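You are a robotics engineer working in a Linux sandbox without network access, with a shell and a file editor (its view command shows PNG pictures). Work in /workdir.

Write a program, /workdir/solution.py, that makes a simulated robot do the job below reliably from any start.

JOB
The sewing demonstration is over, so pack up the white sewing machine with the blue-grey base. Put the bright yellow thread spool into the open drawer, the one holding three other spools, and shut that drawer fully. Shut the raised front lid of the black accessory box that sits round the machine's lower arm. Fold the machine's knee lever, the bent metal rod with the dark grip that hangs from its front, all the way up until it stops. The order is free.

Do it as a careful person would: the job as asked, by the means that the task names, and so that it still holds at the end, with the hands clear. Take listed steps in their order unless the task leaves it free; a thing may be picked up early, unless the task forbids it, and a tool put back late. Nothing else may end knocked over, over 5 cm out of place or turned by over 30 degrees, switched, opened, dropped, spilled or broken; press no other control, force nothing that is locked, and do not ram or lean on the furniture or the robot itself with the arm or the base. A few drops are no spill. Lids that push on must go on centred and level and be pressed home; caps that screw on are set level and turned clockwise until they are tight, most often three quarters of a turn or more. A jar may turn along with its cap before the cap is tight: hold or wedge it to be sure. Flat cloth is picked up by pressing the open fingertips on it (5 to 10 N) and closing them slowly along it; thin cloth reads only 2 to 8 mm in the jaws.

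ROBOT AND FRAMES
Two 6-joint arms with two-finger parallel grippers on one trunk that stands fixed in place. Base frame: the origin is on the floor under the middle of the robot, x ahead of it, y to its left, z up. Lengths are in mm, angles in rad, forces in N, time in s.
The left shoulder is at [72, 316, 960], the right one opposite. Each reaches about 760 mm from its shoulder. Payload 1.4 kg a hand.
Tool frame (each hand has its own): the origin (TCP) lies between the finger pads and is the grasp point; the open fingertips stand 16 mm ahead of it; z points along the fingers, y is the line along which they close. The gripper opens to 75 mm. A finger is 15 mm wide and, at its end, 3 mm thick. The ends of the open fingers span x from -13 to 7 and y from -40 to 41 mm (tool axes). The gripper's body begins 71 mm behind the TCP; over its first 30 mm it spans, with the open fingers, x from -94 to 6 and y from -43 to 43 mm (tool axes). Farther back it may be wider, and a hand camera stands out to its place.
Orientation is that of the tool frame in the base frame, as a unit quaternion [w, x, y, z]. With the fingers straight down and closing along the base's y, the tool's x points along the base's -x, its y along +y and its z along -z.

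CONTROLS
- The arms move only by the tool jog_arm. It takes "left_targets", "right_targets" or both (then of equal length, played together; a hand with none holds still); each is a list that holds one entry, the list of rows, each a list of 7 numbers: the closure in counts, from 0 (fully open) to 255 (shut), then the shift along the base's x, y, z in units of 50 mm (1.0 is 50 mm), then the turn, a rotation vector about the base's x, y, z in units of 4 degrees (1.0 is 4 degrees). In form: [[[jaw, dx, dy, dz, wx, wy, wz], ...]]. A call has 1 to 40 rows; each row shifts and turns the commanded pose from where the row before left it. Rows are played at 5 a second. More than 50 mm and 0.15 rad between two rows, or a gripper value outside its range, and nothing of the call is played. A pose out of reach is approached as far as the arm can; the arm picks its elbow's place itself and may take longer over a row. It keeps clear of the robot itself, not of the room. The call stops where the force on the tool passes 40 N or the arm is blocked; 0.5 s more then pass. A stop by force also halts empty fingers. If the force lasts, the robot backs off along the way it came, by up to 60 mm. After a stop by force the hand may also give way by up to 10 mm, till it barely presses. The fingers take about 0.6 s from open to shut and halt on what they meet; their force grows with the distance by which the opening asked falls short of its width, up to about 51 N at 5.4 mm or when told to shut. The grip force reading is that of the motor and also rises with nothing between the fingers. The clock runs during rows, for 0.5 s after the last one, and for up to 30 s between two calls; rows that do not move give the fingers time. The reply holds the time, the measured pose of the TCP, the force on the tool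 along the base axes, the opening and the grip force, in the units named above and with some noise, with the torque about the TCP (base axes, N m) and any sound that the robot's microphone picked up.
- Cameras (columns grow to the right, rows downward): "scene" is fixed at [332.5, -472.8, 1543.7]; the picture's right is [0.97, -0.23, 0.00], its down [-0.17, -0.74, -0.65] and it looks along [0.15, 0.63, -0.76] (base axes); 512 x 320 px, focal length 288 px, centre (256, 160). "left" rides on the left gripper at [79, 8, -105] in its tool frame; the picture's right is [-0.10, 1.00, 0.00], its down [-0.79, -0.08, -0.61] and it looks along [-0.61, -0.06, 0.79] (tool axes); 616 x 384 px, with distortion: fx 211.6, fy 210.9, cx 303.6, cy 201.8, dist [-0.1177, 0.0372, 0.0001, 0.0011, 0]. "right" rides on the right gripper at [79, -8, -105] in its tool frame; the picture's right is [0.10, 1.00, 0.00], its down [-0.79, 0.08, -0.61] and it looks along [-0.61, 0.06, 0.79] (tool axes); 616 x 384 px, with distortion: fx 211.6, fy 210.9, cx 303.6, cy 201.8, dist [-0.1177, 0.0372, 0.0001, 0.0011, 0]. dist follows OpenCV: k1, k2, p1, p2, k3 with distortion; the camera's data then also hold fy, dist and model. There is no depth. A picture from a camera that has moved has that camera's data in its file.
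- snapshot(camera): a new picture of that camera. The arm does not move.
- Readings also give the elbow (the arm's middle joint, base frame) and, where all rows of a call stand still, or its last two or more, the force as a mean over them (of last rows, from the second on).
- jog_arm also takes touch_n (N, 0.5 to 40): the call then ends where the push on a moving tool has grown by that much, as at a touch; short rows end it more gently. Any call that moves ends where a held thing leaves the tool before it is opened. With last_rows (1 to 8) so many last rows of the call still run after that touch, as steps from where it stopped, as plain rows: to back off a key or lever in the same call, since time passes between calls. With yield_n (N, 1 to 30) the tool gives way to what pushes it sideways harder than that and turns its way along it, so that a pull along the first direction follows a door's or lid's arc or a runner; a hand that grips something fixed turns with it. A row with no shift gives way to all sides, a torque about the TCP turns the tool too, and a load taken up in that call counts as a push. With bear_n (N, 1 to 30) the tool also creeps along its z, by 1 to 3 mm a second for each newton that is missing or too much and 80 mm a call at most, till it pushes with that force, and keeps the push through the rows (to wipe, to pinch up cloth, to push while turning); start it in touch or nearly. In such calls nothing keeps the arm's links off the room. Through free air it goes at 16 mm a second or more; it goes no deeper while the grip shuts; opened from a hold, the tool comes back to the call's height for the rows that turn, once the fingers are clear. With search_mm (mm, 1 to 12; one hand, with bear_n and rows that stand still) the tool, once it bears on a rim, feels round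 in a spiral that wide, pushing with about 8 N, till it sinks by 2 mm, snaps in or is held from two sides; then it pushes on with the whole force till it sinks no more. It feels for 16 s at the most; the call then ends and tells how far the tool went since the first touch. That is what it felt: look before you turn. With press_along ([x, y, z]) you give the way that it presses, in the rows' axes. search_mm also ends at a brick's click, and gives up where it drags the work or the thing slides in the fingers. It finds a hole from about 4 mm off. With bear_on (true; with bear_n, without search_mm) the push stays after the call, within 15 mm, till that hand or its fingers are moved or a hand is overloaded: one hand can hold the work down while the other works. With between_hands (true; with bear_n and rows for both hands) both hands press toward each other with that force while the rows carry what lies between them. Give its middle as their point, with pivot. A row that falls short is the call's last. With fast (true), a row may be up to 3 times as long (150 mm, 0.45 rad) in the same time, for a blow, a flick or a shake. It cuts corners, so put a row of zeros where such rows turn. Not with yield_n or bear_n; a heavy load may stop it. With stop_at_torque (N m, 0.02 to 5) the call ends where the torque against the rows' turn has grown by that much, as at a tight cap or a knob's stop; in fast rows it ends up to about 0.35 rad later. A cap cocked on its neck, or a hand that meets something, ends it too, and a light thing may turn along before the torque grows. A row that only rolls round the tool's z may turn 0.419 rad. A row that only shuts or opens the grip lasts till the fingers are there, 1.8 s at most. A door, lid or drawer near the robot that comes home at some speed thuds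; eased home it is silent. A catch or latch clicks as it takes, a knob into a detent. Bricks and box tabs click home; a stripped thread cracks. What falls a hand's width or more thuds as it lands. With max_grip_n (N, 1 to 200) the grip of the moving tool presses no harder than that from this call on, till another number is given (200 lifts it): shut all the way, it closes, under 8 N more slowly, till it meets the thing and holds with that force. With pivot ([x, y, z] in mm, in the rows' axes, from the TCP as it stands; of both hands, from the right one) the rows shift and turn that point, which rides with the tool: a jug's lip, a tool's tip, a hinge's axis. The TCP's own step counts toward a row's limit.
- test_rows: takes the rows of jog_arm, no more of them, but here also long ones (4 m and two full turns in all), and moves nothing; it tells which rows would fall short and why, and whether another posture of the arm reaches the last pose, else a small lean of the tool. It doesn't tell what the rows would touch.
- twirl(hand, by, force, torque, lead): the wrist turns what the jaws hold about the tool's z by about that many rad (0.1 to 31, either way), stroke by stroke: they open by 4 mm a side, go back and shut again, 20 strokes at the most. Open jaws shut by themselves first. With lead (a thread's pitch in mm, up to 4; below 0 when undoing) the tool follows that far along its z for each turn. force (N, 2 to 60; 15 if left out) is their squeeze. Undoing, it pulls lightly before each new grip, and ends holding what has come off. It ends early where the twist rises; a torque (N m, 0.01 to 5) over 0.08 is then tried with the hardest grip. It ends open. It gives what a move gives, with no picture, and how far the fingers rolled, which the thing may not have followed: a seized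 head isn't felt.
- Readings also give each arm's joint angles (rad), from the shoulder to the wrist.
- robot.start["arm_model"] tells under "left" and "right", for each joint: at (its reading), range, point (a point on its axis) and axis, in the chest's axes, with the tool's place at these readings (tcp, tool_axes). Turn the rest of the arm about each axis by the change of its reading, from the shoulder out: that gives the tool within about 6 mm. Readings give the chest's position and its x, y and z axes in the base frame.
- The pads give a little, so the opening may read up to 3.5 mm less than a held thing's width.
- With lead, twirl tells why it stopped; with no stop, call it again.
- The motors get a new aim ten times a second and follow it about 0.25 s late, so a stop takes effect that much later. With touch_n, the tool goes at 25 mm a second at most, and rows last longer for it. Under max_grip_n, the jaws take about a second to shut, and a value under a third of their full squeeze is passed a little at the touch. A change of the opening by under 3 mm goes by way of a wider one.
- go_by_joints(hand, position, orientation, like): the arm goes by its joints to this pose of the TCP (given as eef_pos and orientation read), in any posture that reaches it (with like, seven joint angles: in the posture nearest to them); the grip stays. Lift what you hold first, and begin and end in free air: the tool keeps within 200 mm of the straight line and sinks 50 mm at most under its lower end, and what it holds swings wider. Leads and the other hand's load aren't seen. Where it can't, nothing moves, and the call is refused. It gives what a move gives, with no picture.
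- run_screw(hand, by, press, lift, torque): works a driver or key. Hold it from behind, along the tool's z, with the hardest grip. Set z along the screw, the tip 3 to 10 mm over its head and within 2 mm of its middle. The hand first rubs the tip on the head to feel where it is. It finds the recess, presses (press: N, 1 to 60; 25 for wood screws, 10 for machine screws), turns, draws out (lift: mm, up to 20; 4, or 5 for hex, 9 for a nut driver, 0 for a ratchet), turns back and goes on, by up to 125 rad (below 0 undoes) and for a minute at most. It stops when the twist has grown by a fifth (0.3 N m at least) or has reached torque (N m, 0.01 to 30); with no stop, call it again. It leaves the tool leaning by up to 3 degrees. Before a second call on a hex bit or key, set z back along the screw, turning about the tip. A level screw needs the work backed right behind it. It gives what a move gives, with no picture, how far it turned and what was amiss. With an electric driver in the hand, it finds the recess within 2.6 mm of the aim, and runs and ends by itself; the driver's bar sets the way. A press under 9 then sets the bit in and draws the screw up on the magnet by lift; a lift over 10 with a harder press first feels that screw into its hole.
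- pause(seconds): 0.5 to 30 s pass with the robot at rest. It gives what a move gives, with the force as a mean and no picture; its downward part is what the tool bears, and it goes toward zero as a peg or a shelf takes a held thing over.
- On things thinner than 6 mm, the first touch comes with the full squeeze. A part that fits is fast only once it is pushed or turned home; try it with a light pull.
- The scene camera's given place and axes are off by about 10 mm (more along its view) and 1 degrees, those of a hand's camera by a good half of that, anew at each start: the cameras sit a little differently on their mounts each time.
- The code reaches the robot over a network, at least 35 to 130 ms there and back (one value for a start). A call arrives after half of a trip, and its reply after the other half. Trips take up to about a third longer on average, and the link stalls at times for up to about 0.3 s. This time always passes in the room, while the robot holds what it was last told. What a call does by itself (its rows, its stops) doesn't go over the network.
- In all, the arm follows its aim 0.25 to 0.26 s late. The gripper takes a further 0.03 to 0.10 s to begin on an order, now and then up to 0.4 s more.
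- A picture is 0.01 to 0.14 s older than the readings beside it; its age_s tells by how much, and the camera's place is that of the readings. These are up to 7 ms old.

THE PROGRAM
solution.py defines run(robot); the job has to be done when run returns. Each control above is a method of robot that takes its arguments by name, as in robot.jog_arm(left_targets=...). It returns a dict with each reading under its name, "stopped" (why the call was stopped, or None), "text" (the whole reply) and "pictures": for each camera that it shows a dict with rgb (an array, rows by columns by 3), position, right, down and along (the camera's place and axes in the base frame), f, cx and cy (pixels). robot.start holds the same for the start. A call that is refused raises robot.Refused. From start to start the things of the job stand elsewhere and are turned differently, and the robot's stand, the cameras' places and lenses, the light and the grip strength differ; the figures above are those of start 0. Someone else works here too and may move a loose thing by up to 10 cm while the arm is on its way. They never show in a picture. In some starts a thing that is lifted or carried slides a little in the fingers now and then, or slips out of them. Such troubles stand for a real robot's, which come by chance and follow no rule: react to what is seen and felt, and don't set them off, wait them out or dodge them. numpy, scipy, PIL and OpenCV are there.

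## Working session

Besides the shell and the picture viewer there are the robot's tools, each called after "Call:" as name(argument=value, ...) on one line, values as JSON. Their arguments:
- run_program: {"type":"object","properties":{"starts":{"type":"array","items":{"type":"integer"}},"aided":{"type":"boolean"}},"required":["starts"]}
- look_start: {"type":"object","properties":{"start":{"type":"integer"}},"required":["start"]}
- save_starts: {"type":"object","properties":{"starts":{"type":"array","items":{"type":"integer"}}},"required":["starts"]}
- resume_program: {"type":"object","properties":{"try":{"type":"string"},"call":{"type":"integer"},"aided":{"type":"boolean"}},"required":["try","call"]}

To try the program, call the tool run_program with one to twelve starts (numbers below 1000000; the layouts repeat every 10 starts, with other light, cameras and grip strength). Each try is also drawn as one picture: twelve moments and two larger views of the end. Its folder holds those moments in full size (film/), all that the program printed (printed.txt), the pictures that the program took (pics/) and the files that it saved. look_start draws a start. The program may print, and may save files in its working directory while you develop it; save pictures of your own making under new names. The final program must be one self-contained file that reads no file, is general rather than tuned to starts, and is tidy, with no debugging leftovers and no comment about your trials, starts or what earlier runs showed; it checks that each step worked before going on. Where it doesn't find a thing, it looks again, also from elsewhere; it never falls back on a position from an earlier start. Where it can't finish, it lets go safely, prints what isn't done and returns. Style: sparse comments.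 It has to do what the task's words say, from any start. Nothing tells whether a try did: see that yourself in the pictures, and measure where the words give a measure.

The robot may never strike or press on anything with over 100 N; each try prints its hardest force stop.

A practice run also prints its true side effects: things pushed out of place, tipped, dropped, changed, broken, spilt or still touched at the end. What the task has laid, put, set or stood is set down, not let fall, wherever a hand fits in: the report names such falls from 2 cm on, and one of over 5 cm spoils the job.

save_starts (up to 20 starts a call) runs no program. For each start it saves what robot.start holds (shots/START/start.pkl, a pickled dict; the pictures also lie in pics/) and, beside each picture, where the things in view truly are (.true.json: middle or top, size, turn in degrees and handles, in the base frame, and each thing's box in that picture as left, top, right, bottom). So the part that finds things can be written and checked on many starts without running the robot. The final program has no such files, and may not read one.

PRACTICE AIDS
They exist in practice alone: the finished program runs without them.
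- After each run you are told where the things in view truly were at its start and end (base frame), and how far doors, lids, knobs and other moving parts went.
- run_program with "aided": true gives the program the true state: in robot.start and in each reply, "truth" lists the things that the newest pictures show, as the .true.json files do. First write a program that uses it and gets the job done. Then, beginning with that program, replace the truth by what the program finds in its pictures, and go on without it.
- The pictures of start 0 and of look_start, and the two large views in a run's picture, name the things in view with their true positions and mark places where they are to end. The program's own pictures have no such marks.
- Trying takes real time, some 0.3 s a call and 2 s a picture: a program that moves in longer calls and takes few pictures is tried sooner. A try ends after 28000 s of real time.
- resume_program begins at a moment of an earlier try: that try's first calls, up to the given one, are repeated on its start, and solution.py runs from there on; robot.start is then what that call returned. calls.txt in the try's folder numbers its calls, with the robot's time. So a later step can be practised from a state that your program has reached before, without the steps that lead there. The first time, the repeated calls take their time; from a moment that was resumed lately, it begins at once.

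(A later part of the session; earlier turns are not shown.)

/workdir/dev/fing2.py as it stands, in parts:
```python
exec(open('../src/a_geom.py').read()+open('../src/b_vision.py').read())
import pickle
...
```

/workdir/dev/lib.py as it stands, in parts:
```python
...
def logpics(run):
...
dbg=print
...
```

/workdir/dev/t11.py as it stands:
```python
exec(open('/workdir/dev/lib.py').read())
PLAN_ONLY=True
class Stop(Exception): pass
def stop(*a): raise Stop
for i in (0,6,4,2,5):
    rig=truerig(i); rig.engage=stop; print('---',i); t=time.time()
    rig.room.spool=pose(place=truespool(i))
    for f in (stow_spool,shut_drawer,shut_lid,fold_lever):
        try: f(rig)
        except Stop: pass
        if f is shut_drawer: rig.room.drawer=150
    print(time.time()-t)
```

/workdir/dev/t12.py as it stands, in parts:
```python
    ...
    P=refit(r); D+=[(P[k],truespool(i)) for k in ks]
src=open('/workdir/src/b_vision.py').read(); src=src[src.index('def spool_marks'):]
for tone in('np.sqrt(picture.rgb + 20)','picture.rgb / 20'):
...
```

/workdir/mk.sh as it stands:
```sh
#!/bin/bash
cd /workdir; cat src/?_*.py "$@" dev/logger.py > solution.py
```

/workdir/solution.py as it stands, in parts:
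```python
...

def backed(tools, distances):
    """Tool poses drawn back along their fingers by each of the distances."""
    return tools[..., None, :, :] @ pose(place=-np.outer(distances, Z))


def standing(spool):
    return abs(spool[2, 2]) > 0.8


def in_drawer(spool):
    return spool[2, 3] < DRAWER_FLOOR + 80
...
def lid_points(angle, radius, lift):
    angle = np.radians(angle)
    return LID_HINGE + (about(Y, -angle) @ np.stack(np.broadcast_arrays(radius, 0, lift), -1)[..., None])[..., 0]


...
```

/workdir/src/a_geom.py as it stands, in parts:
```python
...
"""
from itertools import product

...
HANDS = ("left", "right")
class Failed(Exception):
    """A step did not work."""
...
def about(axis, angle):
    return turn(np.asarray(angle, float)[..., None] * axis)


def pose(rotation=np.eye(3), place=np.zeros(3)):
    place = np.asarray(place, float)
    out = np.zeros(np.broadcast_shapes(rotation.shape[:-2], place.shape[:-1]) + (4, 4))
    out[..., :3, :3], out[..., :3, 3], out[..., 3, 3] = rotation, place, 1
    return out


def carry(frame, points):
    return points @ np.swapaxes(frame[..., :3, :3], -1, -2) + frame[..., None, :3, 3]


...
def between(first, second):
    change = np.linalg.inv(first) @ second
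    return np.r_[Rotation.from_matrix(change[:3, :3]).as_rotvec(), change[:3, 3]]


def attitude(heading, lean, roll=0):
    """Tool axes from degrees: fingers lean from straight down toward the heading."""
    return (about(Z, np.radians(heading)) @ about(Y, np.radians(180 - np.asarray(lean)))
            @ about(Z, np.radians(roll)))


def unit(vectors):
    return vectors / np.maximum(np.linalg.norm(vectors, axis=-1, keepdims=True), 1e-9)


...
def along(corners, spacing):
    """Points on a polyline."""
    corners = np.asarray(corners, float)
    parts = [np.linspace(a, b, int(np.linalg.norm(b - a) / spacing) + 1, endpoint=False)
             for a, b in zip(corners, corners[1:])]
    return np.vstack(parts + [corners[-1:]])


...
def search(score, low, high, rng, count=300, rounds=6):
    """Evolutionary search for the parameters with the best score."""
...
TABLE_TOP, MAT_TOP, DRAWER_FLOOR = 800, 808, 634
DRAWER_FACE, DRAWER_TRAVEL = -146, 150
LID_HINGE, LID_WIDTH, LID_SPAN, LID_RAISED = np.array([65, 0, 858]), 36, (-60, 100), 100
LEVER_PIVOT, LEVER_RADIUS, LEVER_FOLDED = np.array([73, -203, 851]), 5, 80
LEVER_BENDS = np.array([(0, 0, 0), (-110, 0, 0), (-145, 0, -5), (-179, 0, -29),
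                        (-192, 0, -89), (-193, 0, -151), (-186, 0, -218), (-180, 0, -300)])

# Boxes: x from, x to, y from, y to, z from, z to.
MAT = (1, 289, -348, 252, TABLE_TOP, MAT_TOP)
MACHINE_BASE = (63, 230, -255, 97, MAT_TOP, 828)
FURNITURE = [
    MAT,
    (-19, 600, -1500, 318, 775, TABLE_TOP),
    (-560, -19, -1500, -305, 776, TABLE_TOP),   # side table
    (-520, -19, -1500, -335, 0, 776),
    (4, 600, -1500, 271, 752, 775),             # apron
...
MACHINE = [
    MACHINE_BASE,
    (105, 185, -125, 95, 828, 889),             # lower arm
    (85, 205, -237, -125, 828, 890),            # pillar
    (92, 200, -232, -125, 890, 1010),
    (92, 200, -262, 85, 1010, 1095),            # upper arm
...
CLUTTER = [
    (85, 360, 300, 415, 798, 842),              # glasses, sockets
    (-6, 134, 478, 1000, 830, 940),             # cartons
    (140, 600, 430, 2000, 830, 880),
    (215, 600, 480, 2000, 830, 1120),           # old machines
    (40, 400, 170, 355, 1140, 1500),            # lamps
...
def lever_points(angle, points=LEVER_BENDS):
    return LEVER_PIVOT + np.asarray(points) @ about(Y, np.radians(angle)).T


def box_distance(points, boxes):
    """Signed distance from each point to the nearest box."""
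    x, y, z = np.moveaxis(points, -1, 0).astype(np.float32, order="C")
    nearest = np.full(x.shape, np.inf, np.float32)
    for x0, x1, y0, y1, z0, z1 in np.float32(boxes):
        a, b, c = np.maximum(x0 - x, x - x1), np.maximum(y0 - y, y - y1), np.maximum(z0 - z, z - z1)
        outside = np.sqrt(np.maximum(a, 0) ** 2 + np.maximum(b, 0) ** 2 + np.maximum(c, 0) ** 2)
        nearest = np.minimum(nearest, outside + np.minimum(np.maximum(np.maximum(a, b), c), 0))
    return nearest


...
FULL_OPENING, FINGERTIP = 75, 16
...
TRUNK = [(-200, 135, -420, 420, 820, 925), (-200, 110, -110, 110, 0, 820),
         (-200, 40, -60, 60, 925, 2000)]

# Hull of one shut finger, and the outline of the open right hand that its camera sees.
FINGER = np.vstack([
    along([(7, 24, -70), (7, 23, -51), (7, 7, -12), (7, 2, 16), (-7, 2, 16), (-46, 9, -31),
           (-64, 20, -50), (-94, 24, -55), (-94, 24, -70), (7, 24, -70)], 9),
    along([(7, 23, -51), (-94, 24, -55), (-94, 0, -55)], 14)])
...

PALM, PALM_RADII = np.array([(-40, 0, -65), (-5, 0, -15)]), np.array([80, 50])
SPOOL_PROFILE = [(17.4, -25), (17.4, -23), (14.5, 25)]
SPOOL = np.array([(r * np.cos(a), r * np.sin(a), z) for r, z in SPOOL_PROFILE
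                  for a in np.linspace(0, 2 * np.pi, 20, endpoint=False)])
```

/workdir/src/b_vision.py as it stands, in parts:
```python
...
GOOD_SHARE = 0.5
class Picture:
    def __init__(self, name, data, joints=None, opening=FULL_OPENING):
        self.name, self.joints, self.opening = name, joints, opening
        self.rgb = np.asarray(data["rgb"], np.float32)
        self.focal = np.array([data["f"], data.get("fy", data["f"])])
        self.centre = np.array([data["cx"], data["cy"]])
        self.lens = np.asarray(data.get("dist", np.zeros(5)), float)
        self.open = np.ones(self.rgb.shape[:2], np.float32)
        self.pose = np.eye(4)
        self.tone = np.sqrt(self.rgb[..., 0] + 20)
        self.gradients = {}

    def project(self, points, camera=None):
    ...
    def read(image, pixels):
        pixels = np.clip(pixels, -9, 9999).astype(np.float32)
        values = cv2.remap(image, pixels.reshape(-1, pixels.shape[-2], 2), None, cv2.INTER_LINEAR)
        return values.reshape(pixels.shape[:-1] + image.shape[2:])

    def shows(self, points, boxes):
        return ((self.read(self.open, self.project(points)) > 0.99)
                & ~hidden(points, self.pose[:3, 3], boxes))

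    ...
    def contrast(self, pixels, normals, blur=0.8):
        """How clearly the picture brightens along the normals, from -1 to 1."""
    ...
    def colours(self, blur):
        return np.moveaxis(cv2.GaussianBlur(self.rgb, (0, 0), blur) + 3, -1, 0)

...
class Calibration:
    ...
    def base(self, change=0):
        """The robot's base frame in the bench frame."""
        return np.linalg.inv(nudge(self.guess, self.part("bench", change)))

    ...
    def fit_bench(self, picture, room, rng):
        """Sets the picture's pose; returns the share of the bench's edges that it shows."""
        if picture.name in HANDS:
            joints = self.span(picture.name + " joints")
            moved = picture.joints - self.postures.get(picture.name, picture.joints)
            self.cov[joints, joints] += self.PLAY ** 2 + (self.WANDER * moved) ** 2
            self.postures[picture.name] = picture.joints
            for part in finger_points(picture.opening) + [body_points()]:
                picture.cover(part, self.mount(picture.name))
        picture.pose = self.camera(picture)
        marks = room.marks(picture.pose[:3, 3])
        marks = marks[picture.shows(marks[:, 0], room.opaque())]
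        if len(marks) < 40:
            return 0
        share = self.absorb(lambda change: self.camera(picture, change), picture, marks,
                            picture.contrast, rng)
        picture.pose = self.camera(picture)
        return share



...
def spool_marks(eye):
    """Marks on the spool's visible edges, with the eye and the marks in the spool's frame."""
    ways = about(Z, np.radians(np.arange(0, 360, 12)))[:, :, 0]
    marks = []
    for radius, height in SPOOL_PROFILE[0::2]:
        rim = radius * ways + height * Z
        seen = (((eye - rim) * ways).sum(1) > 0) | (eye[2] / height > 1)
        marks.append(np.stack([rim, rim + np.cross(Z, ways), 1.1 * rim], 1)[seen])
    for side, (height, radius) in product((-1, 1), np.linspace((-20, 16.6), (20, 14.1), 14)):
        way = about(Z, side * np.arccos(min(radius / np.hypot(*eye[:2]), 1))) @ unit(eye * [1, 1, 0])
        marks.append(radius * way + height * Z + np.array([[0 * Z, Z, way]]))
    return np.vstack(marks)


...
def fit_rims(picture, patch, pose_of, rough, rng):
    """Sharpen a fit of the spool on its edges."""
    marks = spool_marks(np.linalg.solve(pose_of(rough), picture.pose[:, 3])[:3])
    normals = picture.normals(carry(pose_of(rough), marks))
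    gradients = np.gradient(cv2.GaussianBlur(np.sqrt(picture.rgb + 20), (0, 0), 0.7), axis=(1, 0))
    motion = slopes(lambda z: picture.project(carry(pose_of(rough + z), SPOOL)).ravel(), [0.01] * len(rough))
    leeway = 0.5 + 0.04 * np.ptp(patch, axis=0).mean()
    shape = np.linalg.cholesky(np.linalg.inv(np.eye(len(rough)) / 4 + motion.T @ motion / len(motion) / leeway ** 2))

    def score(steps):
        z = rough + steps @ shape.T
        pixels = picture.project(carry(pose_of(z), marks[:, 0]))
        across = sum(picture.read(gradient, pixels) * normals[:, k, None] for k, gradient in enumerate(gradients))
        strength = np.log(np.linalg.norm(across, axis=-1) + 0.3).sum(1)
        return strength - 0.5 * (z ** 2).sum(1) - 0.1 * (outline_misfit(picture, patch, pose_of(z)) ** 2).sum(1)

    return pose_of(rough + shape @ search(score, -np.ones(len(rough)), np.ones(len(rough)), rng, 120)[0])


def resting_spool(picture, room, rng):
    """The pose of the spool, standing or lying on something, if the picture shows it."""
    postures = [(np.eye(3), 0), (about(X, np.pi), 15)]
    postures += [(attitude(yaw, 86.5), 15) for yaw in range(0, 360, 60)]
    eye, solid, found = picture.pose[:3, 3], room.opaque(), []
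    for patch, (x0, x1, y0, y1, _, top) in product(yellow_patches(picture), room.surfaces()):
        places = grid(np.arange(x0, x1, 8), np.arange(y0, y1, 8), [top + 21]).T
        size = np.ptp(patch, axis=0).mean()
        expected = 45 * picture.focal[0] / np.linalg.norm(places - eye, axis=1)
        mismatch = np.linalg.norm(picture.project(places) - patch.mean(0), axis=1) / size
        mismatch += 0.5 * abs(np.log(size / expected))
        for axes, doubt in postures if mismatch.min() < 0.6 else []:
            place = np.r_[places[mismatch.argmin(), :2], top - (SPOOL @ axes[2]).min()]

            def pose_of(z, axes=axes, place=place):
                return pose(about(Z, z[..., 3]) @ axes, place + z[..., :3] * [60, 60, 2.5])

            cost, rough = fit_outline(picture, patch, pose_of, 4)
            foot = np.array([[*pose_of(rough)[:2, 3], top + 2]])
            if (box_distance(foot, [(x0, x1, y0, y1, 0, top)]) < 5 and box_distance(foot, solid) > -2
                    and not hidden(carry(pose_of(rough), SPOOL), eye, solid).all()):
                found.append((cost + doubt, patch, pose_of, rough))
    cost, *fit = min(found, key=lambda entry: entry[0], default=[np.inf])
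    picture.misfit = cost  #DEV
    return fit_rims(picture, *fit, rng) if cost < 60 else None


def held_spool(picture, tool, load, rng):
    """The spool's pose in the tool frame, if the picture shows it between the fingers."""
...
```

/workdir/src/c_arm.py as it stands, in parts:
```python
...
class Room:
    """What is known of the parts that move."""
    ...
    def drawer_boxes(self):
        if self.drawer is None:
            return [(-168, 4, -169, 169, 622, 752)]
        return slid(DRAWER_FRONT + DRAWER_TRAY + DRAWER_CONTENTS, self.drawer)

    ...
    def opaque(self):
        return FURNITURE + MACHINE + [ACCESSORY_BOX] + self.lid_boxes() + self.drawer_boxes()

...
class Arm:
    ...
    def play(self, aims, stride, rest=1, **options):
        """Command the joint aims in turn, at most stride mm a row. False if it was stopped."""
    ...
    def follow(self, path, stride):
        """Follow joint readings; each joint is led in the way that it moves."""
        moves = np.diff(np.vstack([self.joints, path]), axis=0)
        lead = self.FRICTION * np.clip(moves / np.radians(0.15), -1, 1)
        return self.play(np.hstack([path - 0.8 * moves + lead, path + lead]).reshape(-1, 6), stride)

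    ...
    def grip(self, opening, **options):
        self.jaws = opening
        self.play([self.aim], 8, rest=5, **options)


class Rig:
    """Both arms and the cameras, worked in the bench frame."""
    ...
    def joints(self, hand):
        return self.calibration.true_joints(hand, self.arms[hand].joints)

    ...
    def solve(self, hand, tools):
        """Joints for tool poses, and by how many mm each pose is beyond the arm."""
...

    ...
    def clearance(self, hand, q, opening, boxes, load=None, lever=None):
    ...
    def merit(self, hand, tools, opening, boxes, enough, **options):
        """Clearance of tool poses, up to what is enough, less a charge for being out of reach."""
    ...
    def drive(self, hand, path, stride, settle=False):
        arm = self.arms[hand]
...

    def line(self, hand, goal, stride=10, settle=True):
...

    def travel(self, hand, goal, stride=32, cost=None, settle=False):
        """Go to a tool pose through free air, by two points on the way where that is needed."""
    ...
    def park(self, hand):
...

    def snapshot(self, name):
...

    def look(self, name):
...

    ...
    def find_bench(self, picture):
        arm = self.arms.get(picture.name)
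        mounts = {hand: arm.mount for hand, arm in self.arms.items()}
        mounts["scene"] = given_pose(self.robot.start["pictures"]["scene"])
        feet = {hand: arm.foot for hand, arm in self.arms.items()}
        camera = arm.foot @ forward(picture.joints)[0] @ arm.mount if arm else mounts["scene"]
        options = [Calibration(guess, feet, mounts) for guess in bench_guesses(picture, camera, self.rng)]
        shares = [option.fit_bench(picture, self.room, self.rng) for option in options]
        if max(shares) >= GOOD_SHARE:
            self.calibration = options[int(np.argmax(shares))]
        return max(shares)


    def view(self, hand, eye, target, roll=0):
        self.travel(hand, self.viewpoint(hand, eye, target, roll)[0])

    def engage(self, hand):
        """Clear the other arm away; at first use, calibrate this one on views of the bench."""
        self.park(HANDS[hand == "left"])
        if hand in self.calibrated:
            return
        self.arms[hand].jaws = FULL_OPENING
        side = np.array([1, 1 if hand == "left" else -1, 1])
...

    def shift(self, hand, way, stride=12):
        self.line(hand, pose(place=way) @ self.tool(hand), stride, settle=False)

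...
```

```bash
cd /workdir && python3 - <<'E'
s=open('src/a_geom.py').read()
s=s.replace('SPOOL_PROFILE = [(17.4, -25), (17.4, -23), (14.5, 25)]','SPOOL_PROFILE = [(17.5, -25), (14.9, 25)]')
i=s.index('\nPALM, PALM_RADII'); tail=s[i:]; s=s[:i]
palm,spool=tail.strip().split('\n',1)
s=s.replace('''# Hull of one shut finger''',palm+'\n\n# Hull of one shut finger').replace('''(-200, 40, -60, 60, 925, 2000)]

PALM''','''(-200, 40, -60, 60, 925, 2000)]
PALM''')
s=s.replace('''
# Boxes: x from''',spool+'\n\n# Boxes: x from')
s=s.replace('''def box_distance(''','''def lid_points(angles, radii, lifts):
    """Points at a radius from the lid's hinge, lifted off its plane."""
    local = np.stack(np.broadcast_arrays(radii, 0, lifts), -1)
    return LID_HINGE + (about(Y, -np.radians(angles)) @ local[..., None])[..., 0]


def box_distance(''')
s=s.replace('''def unit(''','''def backed(tools, distances):
    """Tool poses drawn back along their fingers by each of the distances."""
    return tools[..., None, :, :] @ pose(place=-np.outer(distances, Z))


def moved(frame, way, distances):
    return pose(place=np.multiply.outer(distances, way)) @ frame


def unit(''')
s=s.replace('LID_HINGE, LID_WIDTH, LID_SPAN, LID_RAISED = np.array([65, 0, 858]), 36, (-60, 100), 100','LID_HINGE, LID_SPAN, LID_RAISED, LID_TOP = np.array([65, 0, 858]), (-60, 100), 100, 865')
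open('src/a_geom.py','w').write(s)

s=open('src/b_vision.py').read()
s=s.replace('SPOOL_PROFILE[0::2]','SPOOL_PROFILE').replace('(-20, 16.6), (20, 14.1)','(-20, 16.8), (20, 14.6)').replace('np.sqrt(picture.rgb + 20), (0, 0)','picture.rgb / 20, (0, 0)')
s=s.replace('''        self.pose = np.eye(4)
''','''        self.pose, self.share = np.eye(4), 0
''')
s=s.replace('''z[..., :3] * [60, 60, 2.5])''','''z[..., :3] * spreads)''').replace('''    eye, solid, found = picture.pose[:3, 3], room.opaque(), []
''','''    eye, solid, found = picture.pose[:3, 3], room.opaque(), []
    spreads = [60, 60, 1.3 if picture.share >= GOOD_SHARE else 3.5]
''')
s=s.replace('''            moved = picture.joints - self.postures.get(picture.name, picture.joints)
            self.cov[joints, joints] += self.PLAY ** 2 + (self.WANDER * moved) ** 2''','''            travel = picture.joints - self.postures.get(picture.name, picture.joints)
            self.cov[joints, joints] += self.PLAY ** 2 + (self.WANDER * travel) ** 2''')
s+='''

def shows_spool_end(picture, spool):
    """Whether the picture is yellower on the spool's upper end than round it."""
    _, green, blue = picture.colours(1)
    end = SPOOL[SPOOL[:, 2] * spool[2, 2] > 0]
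    on, around = (np.median(picture.read(blue / green, picture.project(carry(spool, end * [scale, scale, 1]))))
                  for scale in (0.55, 1.9))
    dbg("end", on, around)  #DEV
    return 0 < on < min(around - 0.08, 0.6)


def lid_looks_raised(picture):
    """Whether the black lid hides the white arm behind it; None where that place isn't in view."""
    points = lid_points(LID_RAISED, np.array([20, 25, 30]), 0)[:, None] + np.outer(np.arange(-50, 60, 5), Y)
    points = points.reshape(-1, 3)
    points = points[picture.shows(points, FURNITURE + MACHINE)]
    if len(points) < 10:
        return None
    dbg("lid tones", len(points), np.percentile(picture.read(picture.rgb, picture.project(points)).max(-1), [10, 50, 90]))  #DEV
    return bool(np.median(picture.read(picture.rgb, picture.project(points)).max(-1)) < 70)


def lever_angle(picture, room):
    """The angle at which both edges of the rod show best, or None where none stands out."""
    angles, rod, scores = np.arange(-4, LEVER_FOLDED + 4, 0.25), along(LEVER_BENDS[:-2], 5)[8:], []
    for angle in angles:
        points = lever_points(angle, rod)
        ahead = np.gradient(points, axis=0)
        across = LEVER_RADIUS * unit(np.cross(ahead, picture.pose[:3, 3] - points))
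        normals = picture.normals(np.stack([points, points + ahead, points + across], 1))
        edges = [abs(picture.contrast(picture.project(points + side * across), normals)) for side in (-1, 1)]
        scores.append(np.mean(np.sqrt(edges[0] * edges[1]) * picture.shows(points, room.opaque())))
    best, scores = angles[np.argmax(scores)], np.array(scores)
    dbg("lever angle", best, scores.max(), scores[abs(angles - best) > 6].max())  #DEV
    return best if scores.max() > 1.2 * scores[abs(angles - best) > 6].max() else None
'''
open('src/b_vision.py','w').write(s)

s=open('src/c_arm.py').read()
i=s.index('    def shift(self, hand')
s=s[:i]+'''    def back_off(self, hand, distance=70):
        """Draw the hand away in a straight line, by the freest of a few ways."""
        arm, tool = self.arms[hand], self.tool(hand)
        ways = unit(np.array([-tool[:3, 2], Z, -X, Z - tool[:3, 2], Z - X]))
        paths = moved(tool, ways, np.linspace(10, distance, 6))
        values = self.merit(hand, paths, arm.opening, self.room.boxes(), 80, load=arm.load)
        self.line(hand, paths[-1, (values.mean(0) + 4 * values.min(0)).argmax()], 12, settle=False)

    def press(self, hand, path, patience):
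        """Push on by the path's steps until so many of them gain nothing; False if they all gain."""
        arm = self.arms[hand]
        places = [self.tool(hand)[:3, 3]]
        steps, ways = np.diff(self.solve(hand, path)[0], axis=0), unit(np.diff(path[:, :3, 3], axis=0))
        for step, way in zip(steps, ways):
            if not arm.play([arm.aim + step], 1.6, rest=2):
                return True
            places.append(self.tool(hand)[:3, 3])
            push = -way @ self.calibration.base()[:3, :3] @ arm.force
            dbg("press", places[-1], push)  #DEV
            if push > 25 or len(places) > patience and (places[-1] - places[-1 - patience]) @ way < 1.5:
                return True
        return False
'''
s=s.replace('''        if max(shares) >= GOOD_SHARE:
            self.calibration = options[int(np.argmax(shares))]
        return max(shares)
''','''        if max(shares) >= GOOD_SHARE:
            self.calibration = options[int(np.argmax(shares))]

    def locate(self):
        """Find the bench with any camera, raising the hands for other views if need be."""
        for lift in (0, 0.25, 0.25):
            for arm in self.arms.values() if lift else ():
                arm.follow(arm.joints - [[0, lift, 0, 0, 0, 0]], 20)
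            for name in ("scene", *HANDS):
                self.find_bench(self.snapshot(name))
                if self.calibration:
                    return
        raise Failed("the sewing bench is nowhere to be seen")
''')
open('src/c_arm.py','w').write(s)
E
cat > src/d_job.py <<'E'


# ---------------------------------------------------------------- the spool

SEARCH_VIEWS = [((-150, 150, 1020), (30, 160, 830)), ((-150, -60, 1020), (20, -100, 830)),
                ((-130, 110, 900), (-60, -60, 650)), ((-130, -90, 900), (-60, 60, 650))]


def standing(spool):
    return abs(spool[2, 2]) > 0.8


def in_drawer(spool):
    return spool is not None and spool[2, 3] < DRAWER_FLOOR + 80


def holder(rig):
    return next((hand for hand, arm in rig.arms.items() if arm.load is not None), None)


def find_spool(rig):
    for hand in HANDS:
        rig.park(hand)
    spool = resting_spool(rig.look("scene"), rig.room, rig.rng)
    hand = min(HANDS, key=lambda hand: np.linalg.norm(rig.calibration.foot(hand)[:2, 3]))
    for eye, target in SEARCH_VIEWS:
        if spool is None:
            rig.engage(hand)
            rig.view(hand, eye, target)
            spool = resting_spool(rig.look(hand), rig.room, rig.rng)
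    if spool is None:
        raise Failed("the yellow spool is nowhere to be seen")
    dbg("found", spool[:3, 3], spool[:3, 2])  #DEV
    rig.room.spool = spool


def sight_spool(rig, hand):
    """Update the spool's pose from the hand's camera; returns how far that is from the last one."""
    picture = rig.look(hand)
    seen = resting_spool(picture, rig.room, rig.rng)
    before, rig.room.spool = rig.room.spool, seen
    if seen is None:
        raise Failed("the spool is not where it was")
    dbg("sight", seen[:3, 3], seen[:3, 2], picture.misfit)  #DEV
    swing = np.linalg.norm(np.cross(seen[:3, 2], before[:3, 2]))
    return np.linalg.norm(seen[:3, 3] - before[:3, 3]) + 20 * swing


def has_slid(rig, hand):
    """Check the hold by picture; if the spool has slid in the fingers, take that into account."""
    arm, picture = rig.arms[hand], rig.look(hand)
    tool = rig.tool(hand)
    seen = held_spool(picture, tool, arm.load, rig.rng)
    if arm.opening < 18 or seen is None:
        raise Failed("the spool is not in the fingers")
    before, now = (picture.project(carry(tool @ load, SPOOL)) for load in (arm.load, seen))
    slid = np.linalg.norm(now - before, axis=1).mean() > 4
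    dbg("hold", between(np.eye(4), seen @ np.linalg.inv(arm.load))[[1, 3, 5]] * [57, 1, 1], arm.opening, picture.misfit, np.linalg.norm(now - before, axis=1).mean(), "SLID" * int(slid))  #DEV
    if slid:
        arm.load = seen
    return slid


def plan_grasp(rig, hand):
    spool, boxes = rig.room.spool, rig.room.boxes(spool=False)
    heading = rig.heading(hand, spool[:3, 3])
    heights = [13, 8] if standing(spool) else [6, 6]

    def tools(p):
        axes = attitude(p[:, 0], p[:, 1])
        above = np.outer(np.interp(p[:, 1], [45, 75], heights), Z)
        return pose(axes, spool[:3, 3] + above - p[:, 2:] * axes[:, :, 2])

    def score(p):
        value = rig.merit(hand, backed(tools(p), [0, 35, 70]), FULL_OPENING, boxes, 12).min(1)
        value -= 0.1 * abs(p[:, 1] - 27) + 0.3 * p[:, 2] + 0.01 * abs(p[:, 0] - heading)
        if not standing(spool):
            skew = np.radians(p[:, 0]) - np.arctan2(spool[1, 2], spool[0, 2])
            value -= 12 * abs(np.sin(2 * skew)) + 3 * abs(np.sin(skew))
        return value

    best, value = search(score, [heading - 100, 0, 0], [heading + 100, 95, 8], rig.rng, 100, 10)
    dbg("grasp", hand, best, value)  #DEV
    return tools(best[None])[0], value


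def plan_setting(rig, hand, load, region, level, rise, bonus=lambda places: 0):
    """Poses that lower the held spool on a free spot of the region, and their worth."""
    boxes = [box for box in rig.room.boxes(spool=False) if box[4] < 1100]
    others = [(*box[:5], box[5] + 10) for box in boxes if box[5] > level]
    heights = np.linspace(rise, 0, int(rise / 35) + 2)
    held = carry(load, SPOOL)

    def tools(p):
        axes = attitude(*p[:, 2:5].T)
        place = np.c_[p[:, :2] - (axes @ load[:3, 3])[:, :2], level - (axes[:, 2] @ held.T).min(1)]
        return pose(axes[:, None], place[:, None] + heights[:, None] * (Z + p[:, 5:] * X)[:, None])

    def score(p):
        path = tools(p)
        spools = path @ load
        value = np.minimum(rig.merit(hand, path, np.ptp(held[:, 1]) + 5, boxes, 10).min(1),
                           box_distance(carry(spools, SPOOL), others).min((1, 2)) + 2)
        tilt = np.degrees(np.arccos(np.minimum(abs(spools[:, -1, 2, 2]), 1)))
        return value - np.interp(tilt, [0, 10, 20, 35, 60, 90], [0, 1, 4, 20, 20, 12]) + bonus(p[:, :2])

    headings = rig.heading(hand, [*np.mean(region, 0), 0]) + np.array([-70, 0, 70])
    best, value = max((search(score, [*region[0], heading - 45, -10, -25, -0.3],
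                              [*region[1], heading + 45, 95, 25, 0.1], rig.rng, 70, 18)
                       for heading in headings), key=lambda option: option[1])
    dbg("setting", hand, best, value - bonus(best[:2]), "tilt", np.degrees(np.arccos((tools(best[None])[0, -1] @ load)[2, 2])))  #DEV
    return tools(best[None])[0], value - bonus(best[:2])


def plan_stowing(rig, hand, load):
    return plan_setting(rig, hand, load, [(-82, -120), (-50, 30)], DRAWER_FLOOR, 195)


def plan_staging(rig, hand, load, stower):
    """Set the spool on the mat nearer to the hand that stows it, for a steeper grasp."""
    foot = rig.calibration.foot(stower)[:2, 3]
    return plan_setting(rig, hand, load, [(21, -90), (30, 230)], MAT_TOP, 20,
                        lambda places: -0.2 * np.linalg.norm(places - foot, axis=-1))


def pick_spool(rig, hand):
    arm, room = rig.arms[hand], rig.room
    rig.engage(hand)
    arm.jaws = FULL_OPENING
    for _ in range(4):
        grasp = plan_grasp(rig, hand)[0]
        if rig.solve(hand, grasp)[1] > 12:
            raise Failed("the spool is out of reach")
        offset = grasp[:3, 3] - room.spool[:3, 3]
        rig.travel(hand, backed(grasp, [70])[0])
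        if sight_spool(rig, hand) < 7:
            break
    for distance in (35, 0):
        rig.line(hand, backed(pose(grasp[:3, :3], room.spool[:3, 3] + offset), [distance])[0])
        if sight_spool(rig, hand) > 14:
            raise Failed("the spool has moved")
    rig.line(hand, pose(grasp[:3, :3], room.spool[:3, 3] + offset))
    arm.grip(0, max_grip_n=30)
    arm.load, room.spool = np.linalg.solve(rig.tool(hand), room.spool), None
    arm.load[1, 3] = 0
    rig.line(hand, moved(rig.tool(hand), Z, 18), 6, settle=False)
    has_slid(rig, hand)


def set_spool_down(rig, hand, plan, path):
    """Carry the spool low over mat and drawer, lower it till it rests and let go."""
    arm, room = rig.arms[hand], rig.room

    def exposure(tools):
        places = (tools @ arm.load)[..., :3, 3]
        safe = [(5, 60, -330, 290, 0, 2000), (-100, 20, -120, 120, 0, 2000)]
        return np.maximum(box_distance(places, safe), 0) + 0.3 * np.maximum(places[..., 2] - 860, 0)

    rig.travel(hand, path[0], 20, exposure)
    if has_slid(rig, hand):
        path = plan(rig, hand, arm.load)[0]
        rig.travel(hand, path[0], 20)
    for tool in path[:-2:2]:
        rig.line(hand, tool, 8)
        dbg("lower", tool[:3, 3], rig.tool(hand)[:3, 3] - tool[:3, 3], arm.force)  #DEV
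        rig.look(hand)
    for tool in moved(path[-1], Z, [12, -1]):
        rig.line(hand, tool, 6)
        dbg("lower", tool[:3, 3], rig.tool(hand)[:3, 3] - tool[:3, 3], arm.force)  #DEV
    if rig.tool(hand)[2, 3] > path[-1, 2, 3] + 14:
        raise Failed("the hand is held up above the spool's place")
    room.spool = rig.tool(hand) @ arm.load
    arm.grip(arm.opening + 11)
    arm.load = None
    rig.line(hand, moved(path[0], Z, 30), 8, settle=False)
    arm.grip(FULL_OPENING)
    picture = rig.look(hand)
    seen = resting_spool(picture, room, rig.rng)
    dbg("left at", room.spool[:3, 3], None if seen is None else (seen[:3, 3], seen[:3, 2]))  #DEV
    if seen is not None or not shows_spool_end(picture, room.spool):
        room.spool = seen


def stow_spool(rig):
    room = rig.room
    usual = np.linalg.inv(pose(attitude(0, 32), 13 * Z))
    worth = {hand: plan_stowing(rig, hand, usual)[1] for hand in HANDS}
    stower = max(worth, key=worth.get)
    able = {hand: worth[hand] > worth[stower] - 6 for hand in HANDS}
    for regrasps in range(4):
        hand = holder(rig)
        if hand is None:
            if room.spool is None:
                find_spool(rig)
            if in_drawer(room.spool):
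                return
            hand = max(HANDS, key=lambda hand: plan_grasp(rig, hand)[1] + 6 * able[hand])
            pick_spool(rig, hand)
        plan, load = plan_stowing, rig.arms[hand].load
        path, value = plan(rig, hand, load)
        if not able[hand] or value < 0 and not regrasps and standing(rig.tool(hand) @ load):
            plan = partial(plan_staging, stower=stower)
            path = plan(rig, hand, load)[0]
        set_spool_down(rig, hand, plan, path)
    raise Failed("no grasp lets the hand into the drawer")


# ---------------------------------------------------------------- drawer, lid and lever

def fingertips_at(axes, places):
    return pose(axes, places - FINGERTIP * axes[..., 2])


def reach(rig, hand, way):
    """How far the shut fingertips are in a direction."""
    return (carry(rig.tool(hand), FINGER[FINGER[:, 2] > 0]) @ way).max()


def best_hand(rig, score, low, high, count=80, rounds=8):
    """Engage the hand for which the search finds the best parameters; returns both."""
    options = {hand: search(partial(score, hand), low, high, rig.rng, count, rounds) for hand in HANDS}
    hand = max(HANDS, key=lambda hand: options[hand][1] + 3 * (hand in rig.calibrated))
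    dbg("hand", hand, options)  #DEV
    if options[hand][1] < 0:
        raise Failed("neither hand gets there")
    rig.engage(hand)
    return hand, options[hand][0][None]


def shut_drawer(rig):
    shut = DRAWER_FACE + DRAWER_TRAVEL
    depths = [DRAWER_FACE - 45, DRAWER_FACE + 20, shut - 70, shut - 14, shut]
    boxes = FURNITURE + MACHINE + CLUTTER

    def tools(p):
        places = np.pad(p[:, None, :2], ((0, 0), (0, 0), (1, 0))) + np.outer(depths, X)
        return fingertips_at(attitude(p[:, 2], p[:, 3])[:, None], places)

    def score(hand, p):
        value = rig.merit(hand, tools(p), 0, boxes, 22).min(1)
        value -= rig.solve(hand, moved(tools(p)[:, -1], X, 30))[1]
        return value - 0.02 * abs(p[:, 0]) - 0.1 * abs(p[:, 2])

    hand, best = best_hand(rig, score, [-120, 655, -40, 68], [120, 685, 40, 95])
    path = tools(best)[0]
    rig.arms[hand].jaws = 0
    rig.travel(hand, path[0])
    rig.look(hand)
    rig.room.drawer = None
    if in_drawer(rig.room.spool):
        rig.room.spool = None
    rig.line(hand, path[-2], 8, settle=False)
    rig.line(hand, path[-1], 2, settle=False)
    stalled = rig.press(hand, moved(path[-1], X, np.arange(0, 55, 3)), 4)
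    gap = shut - reach(rig, hand, X)
    dbg("drawer gap", gap)  #DEV
    rig.line(hand, path[1], 12, settle=False)
    if gap > 7 or not stalled:
        rig.line(hand, path[0], 12, settle=False)
        raise Failed(f"the drawer stands about {gap:.0f} mm open")
    rig.room.drawer = DRAWER_TRAVEL


def shut_lid(rig):
    arc = lid_points([LID_RAISED, LID_RAISED, 80, 60, 40, 20, 0],
                     [22, 22, 23, 24, 25, 25, 24], [50, 16, 9, 8, 9, 11, 14])
    boxes = FURNITURE + MACHINE[2:] + CLUTTER + rig.room.drawer_boxes()

    def tools(p):
        return fingertips_at(attitude(p[:, 0], p[:, 1])[:, None], arc - 3 * Y)

    def score(hand, p):
        value = rig.merit(hand, tools(p), 0, boxes, 20).min(1)
        value -= rig.solve(hand, moved(tools(p)[:, -1], X - Z, 12))[1]
        return value - 0.05 * abs(p[:, 0]) - 0.05 * abs(p[:, 1] - 55)

    hand, best = best_hand(rig, score, [-60, 35], [60, 80])
    path = tools(best)[0]
    rig.arms[hand].jaws = 0
    rig.travel(hand, path[0])
    rig.look(hand)
    lid_looks_raised(rig.look(hand))  #DEV
    rig.line(hand, path[1])
    rig.drive(hand, rig.solve(hand, path[2:])[0], 2)
    rig.press(hand, moved(path[-1], -Z, np.arange(0, 28, 3)), 2)
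    gap = -reach(rig, hand, -Z) - LID_TOP
    dbg("lid gap", gap)  #DEV
    for way in (45 * Z - 20 * X, -70 * X):
        rig.line(hand, moved(rig.tool(hand), way, 1), 12, settle=False)
    if lid_looks_raised(rig.look(hand)) or gap > 7:
        raise Failed("the lid is still up")
    rig.room.lid = 0


def sight_lever(rig, hand):
    """Measure the lever's angle from the side; it stays as believed where no view tells."""
    for eye in ((-230, 0, 1030), (-150, 40, 950), (-320, -20, 920)):
        rig.view(hand, eye, lever_points(rig.room.lever)[3:6].mean(0))
        angle = lever_angle(rig.look(hand), rig.room)
        if angle is not None:
            rig.room.lever = float(np.clip(angle, 0, LEVER_FOLDED))
            return


def fold_lever(rig):
    room, opening = rig.room, 56
    rod, boxes = along(LEVER_BENDS[2:], 2)[:-17], room.boxes()
    angles = np.linspace(room.lever, LEVER_FOLDED, 17)

    def tools(p, angles):
        """p: the place on the rod, the swing round it and its change, the pitch and its change."""
        index = np.minimum(p[:, 0] * len(rod), len(rod) - 2).astype(int)
        down = rod[index + 1] - rod[index]
        slope = np.arctan2(-down[:, 0], -down[:, 2])[:, None] + np.radians(angles)
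        swing, pitch = (p[:, k, None] + p[:, k + 1, None] * angles / LEVER_FOLDED for k in (1, 3))
        places = LEVER_PIVOT + (about(Y, np.radians(angles)) @ rod[index][:, None, :, None])[..., 0]
        return pose(about(Y, slope) @ attitude(swing, pitch), places) @ pose(place=4 * Z)

    def score(hand, p):
        held = tools(p, angles[::4])
        path = np.concatenate([backed(held[:, 0], [55]), held, backed(held[:, -1], [55])], 1)
        value = np.min([rig.merit(hand, path[:, k], opening, boxes, 14, lever=angle)
                        for k, angle in enumerate(np.pad(angles[::4], 1, "edge"))], 0)
        value -= rig.solve(hand, tools(p, angles[-1:] + 8))[1][:, 0]
        return value - 0.08 * abs(p[:, 2]) - 0.02 * abs(p[:, 4]) + p[:, 0]

    hand, best = best_hand(rig, score, [0, -100, -40, 30, -100], [1, 100, 40, 130, 30], 150, 14)
    arm, path = rig.arms[hand], tools(best, angles)[0]
    arm.jaws = opening
    sight_lever(rig, hand)
    if abs(room.lever - angles[0]) > 2.5:
        raise Failed("the lever is not where it was")
    rig.travel(hand, backed(path[0], [55])[0])
    rig.line(hand, path[0])
    arm.grip(0, max_grip_n=20)
    dbg("rod", arm.opening)  #DEV
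    if arm.opening < 4:
        raise Failed("the fingers missed the lever")
    for k in range(1, len(path), 4):
        rig.drive(hand, rig.solve(hand, path[k:k + 4])[0], 8)
        room.lever = angles[k + 3]
    onward = unit(np.cross(Y, path[-1, :3, 3] - LEVER_PIVOT))
    stalled = rig.press(hand, moved(path[-1], onward, np.arange(0, 90, 4)), 4)
    arm.grip(opening)
    rig.line(hand, backed(path[-1], [55])[0], settle=False)
    sight_lever(rig, hand)
    if room.lever < LEVER_FOLDED - 2.5 or not stalled:
        raise Failed("the lever is not at its stop")


# ---------------------------------------------------------------- the job

def get_clear(rig):
    """After a failed step: let go of anything but the spool and draw the hands out of tight places."""
    for hand, arm in rig.arms.items():
        if arm.opening < 18:
            arm.load = None
        if arm.load is None and arm.jaws == 0 and arm.opening > 4:
            arm.grip(arm.opening + 25)
        if rig.clearance(hand, rig.joints(hand), FULL_OPENING, rig.room.boxes()) < 60:
            rig.back_off(hand, 200 if hand_in_drawer(rig, hand) else 70)


def hand_in_drawer(rig, hand):
    return box_distance(rig.tool(hand)[None, :3, 3], [(-120, 0, -150, 150, 600, 800)])[0] < 0 == rig.room.drawer


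def put_back(rig):
    hand = holder(rig)
    if hand:
        plan = partial(plan_staging, stower=hand)
        set_spool_down(rig, hand, plan, plan(rig, hand, rig.arms[hand].load)[0])


def park_both(rig):
    for hand in HANDS:
        rig.park(hand)


def attempt(rig, name, step, tries):
    dbg("STEP", name)  #DEV
    for left in reversed(range(tries)):
        try:
            return step(rig)
        except (Failed, rig.robot.Refused) as error:
            dbg("FAILED", error)  #DEV
            if not left:
                print(f"Not done: {name} ({error}).")
            with suppress(Failed, rig.robot.Refused):
                get_clear(rig)


def run(robot):
    rig = Rig(robot)
    try:
        rig.locate()
        for hand in HANDS:
            rig.back_off(hand)
    except (Failed, robot.Refused) as error:
        print(f"Not done: spool, drawer, lid and knee lever ({error}).")
        return
    rig.arms["left"].adrift = True  #DEV
    attempt(rig, "putting the spool into the drawer", stow_spool, 6)
    attempt(rig, "setting the spool down", put_back, 2)
    if not holder(rig):
        attempt(rig, "shutting the drawer", shut_drawer, 3)
        attempt(rig, "shutting the lid", shut_lid, 3)
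        attempt(rig, "folding the knee lever", fold_lever, 4)
    attempt(rig, "drawing the hands clear", park_both, 2)
E
sed -i 's/^from itertools import product/from contextlib import suppress\nfrom functools import partial\nfrom itertools import product/' src/a_geom.py
cat > dev/t13.py <<'E'
exec(open('/workdir/dev/lib.py').read())
for r in ('runs/007_start0','runs/007_start5'):
    P=logpics(r)
    for k in (3,4,5,6,-3,-2,-1): print(P[k].name,P[k].pose[:3,3],end=' '); lever_angle(P[k],Room())
E
python3 dev/t13.py; python3 dev/t11.py | tail -8; ./mk.sh; python3 -m pyflakes solution.py 2>&1 | head
```

```text
scene [-615.8 -340.5 1547. ] lever angle 4.5 0.5467464081668328 0.5236016175252675
left [-317.1  156.9 1061.6] lever angle 1.25 0.34632407331298437 0.15523831522410747
left [-220.1   55.3 1073.2] lever angle 0.75 0.491663564589102 0.15631081670368055
left [-342.    29.1  968.4] lever angle 0.5 0.3592500414573785 0.2624103278112654
left [-114.5  -38.3  999.3] lever angle 44.25 0.18392337991385133 0.15592085856485804
left [-231.9   -4.5 1049.4] lever angle 79.5 0.2763598151028411 0.12457674230269888
scene [-616.7 -341.4 1544.6] lever angle 78.75 0.4152057999006224 0.31557982144441604
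scene [-268.2 -365.9 1648.1] lever angle 1.25 0.21282888700839336 0.19023019624107065
right [-282.3 -188.4 1064.3] lever angle -4.0 0.34894771002402214 0.23871662555086812
right [-209.4  -46.8 1085.2] lever angle -4.0 0.0 0.0
right [-322.6  -50.2  955.6] lever angle 1.0 0.2026698844896018 0.13658271291486354
right [-303.8  -80.7 1055.5] lever angle 79.0 0.33195842402613757 0.1805398380038938
right [-222.3  -10.5 1051.1] lever angle 79.75 0.321245919642025 0.1475840864428732
scene [-269.6 -368.7 1645.9] lever angle 79.25 0.28581584596096077 0.13123169061606357
setting left [-82.   30.  -48.1  78.2  22.5  -0.3] -95.04515049185241 tilt 49.229094132638245
setting right [-74.3 -46.1   3.2  30.1   2.2  -0.2] 3.9324065965715813 tilt 2.165802198346687
grasp left [-22.8  72.8   0. ] 7.417322295869049
grasp right [23.8 78.4  0. ] 6.851194200617361
hand right {'left': (array([120. , 685. , -30.4,  79.8]), np.float64(-151.32388325433146)), 'right': (array([ 93.6, 681.3,  -0.2,  75.5]), np.float64(20.10959681861455))}
hand right {'left': (array([-34.6,  80. ]), np.float64(-554.2250941474272)), 'right': (array([ 0., 73.]), np.float64(19.099016329155006))}
hand right {'left': (array([  0.5, -53.2, -37.6,  90.2,  30. ]), np.float64(-666.582570420842)), 'right': (array([  1. , -50.7,  -0. ,  84. ,   9.9]), np.float64(14.796970452315122))}
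5.382029294967651
python3.13: No module named pyflakes
```

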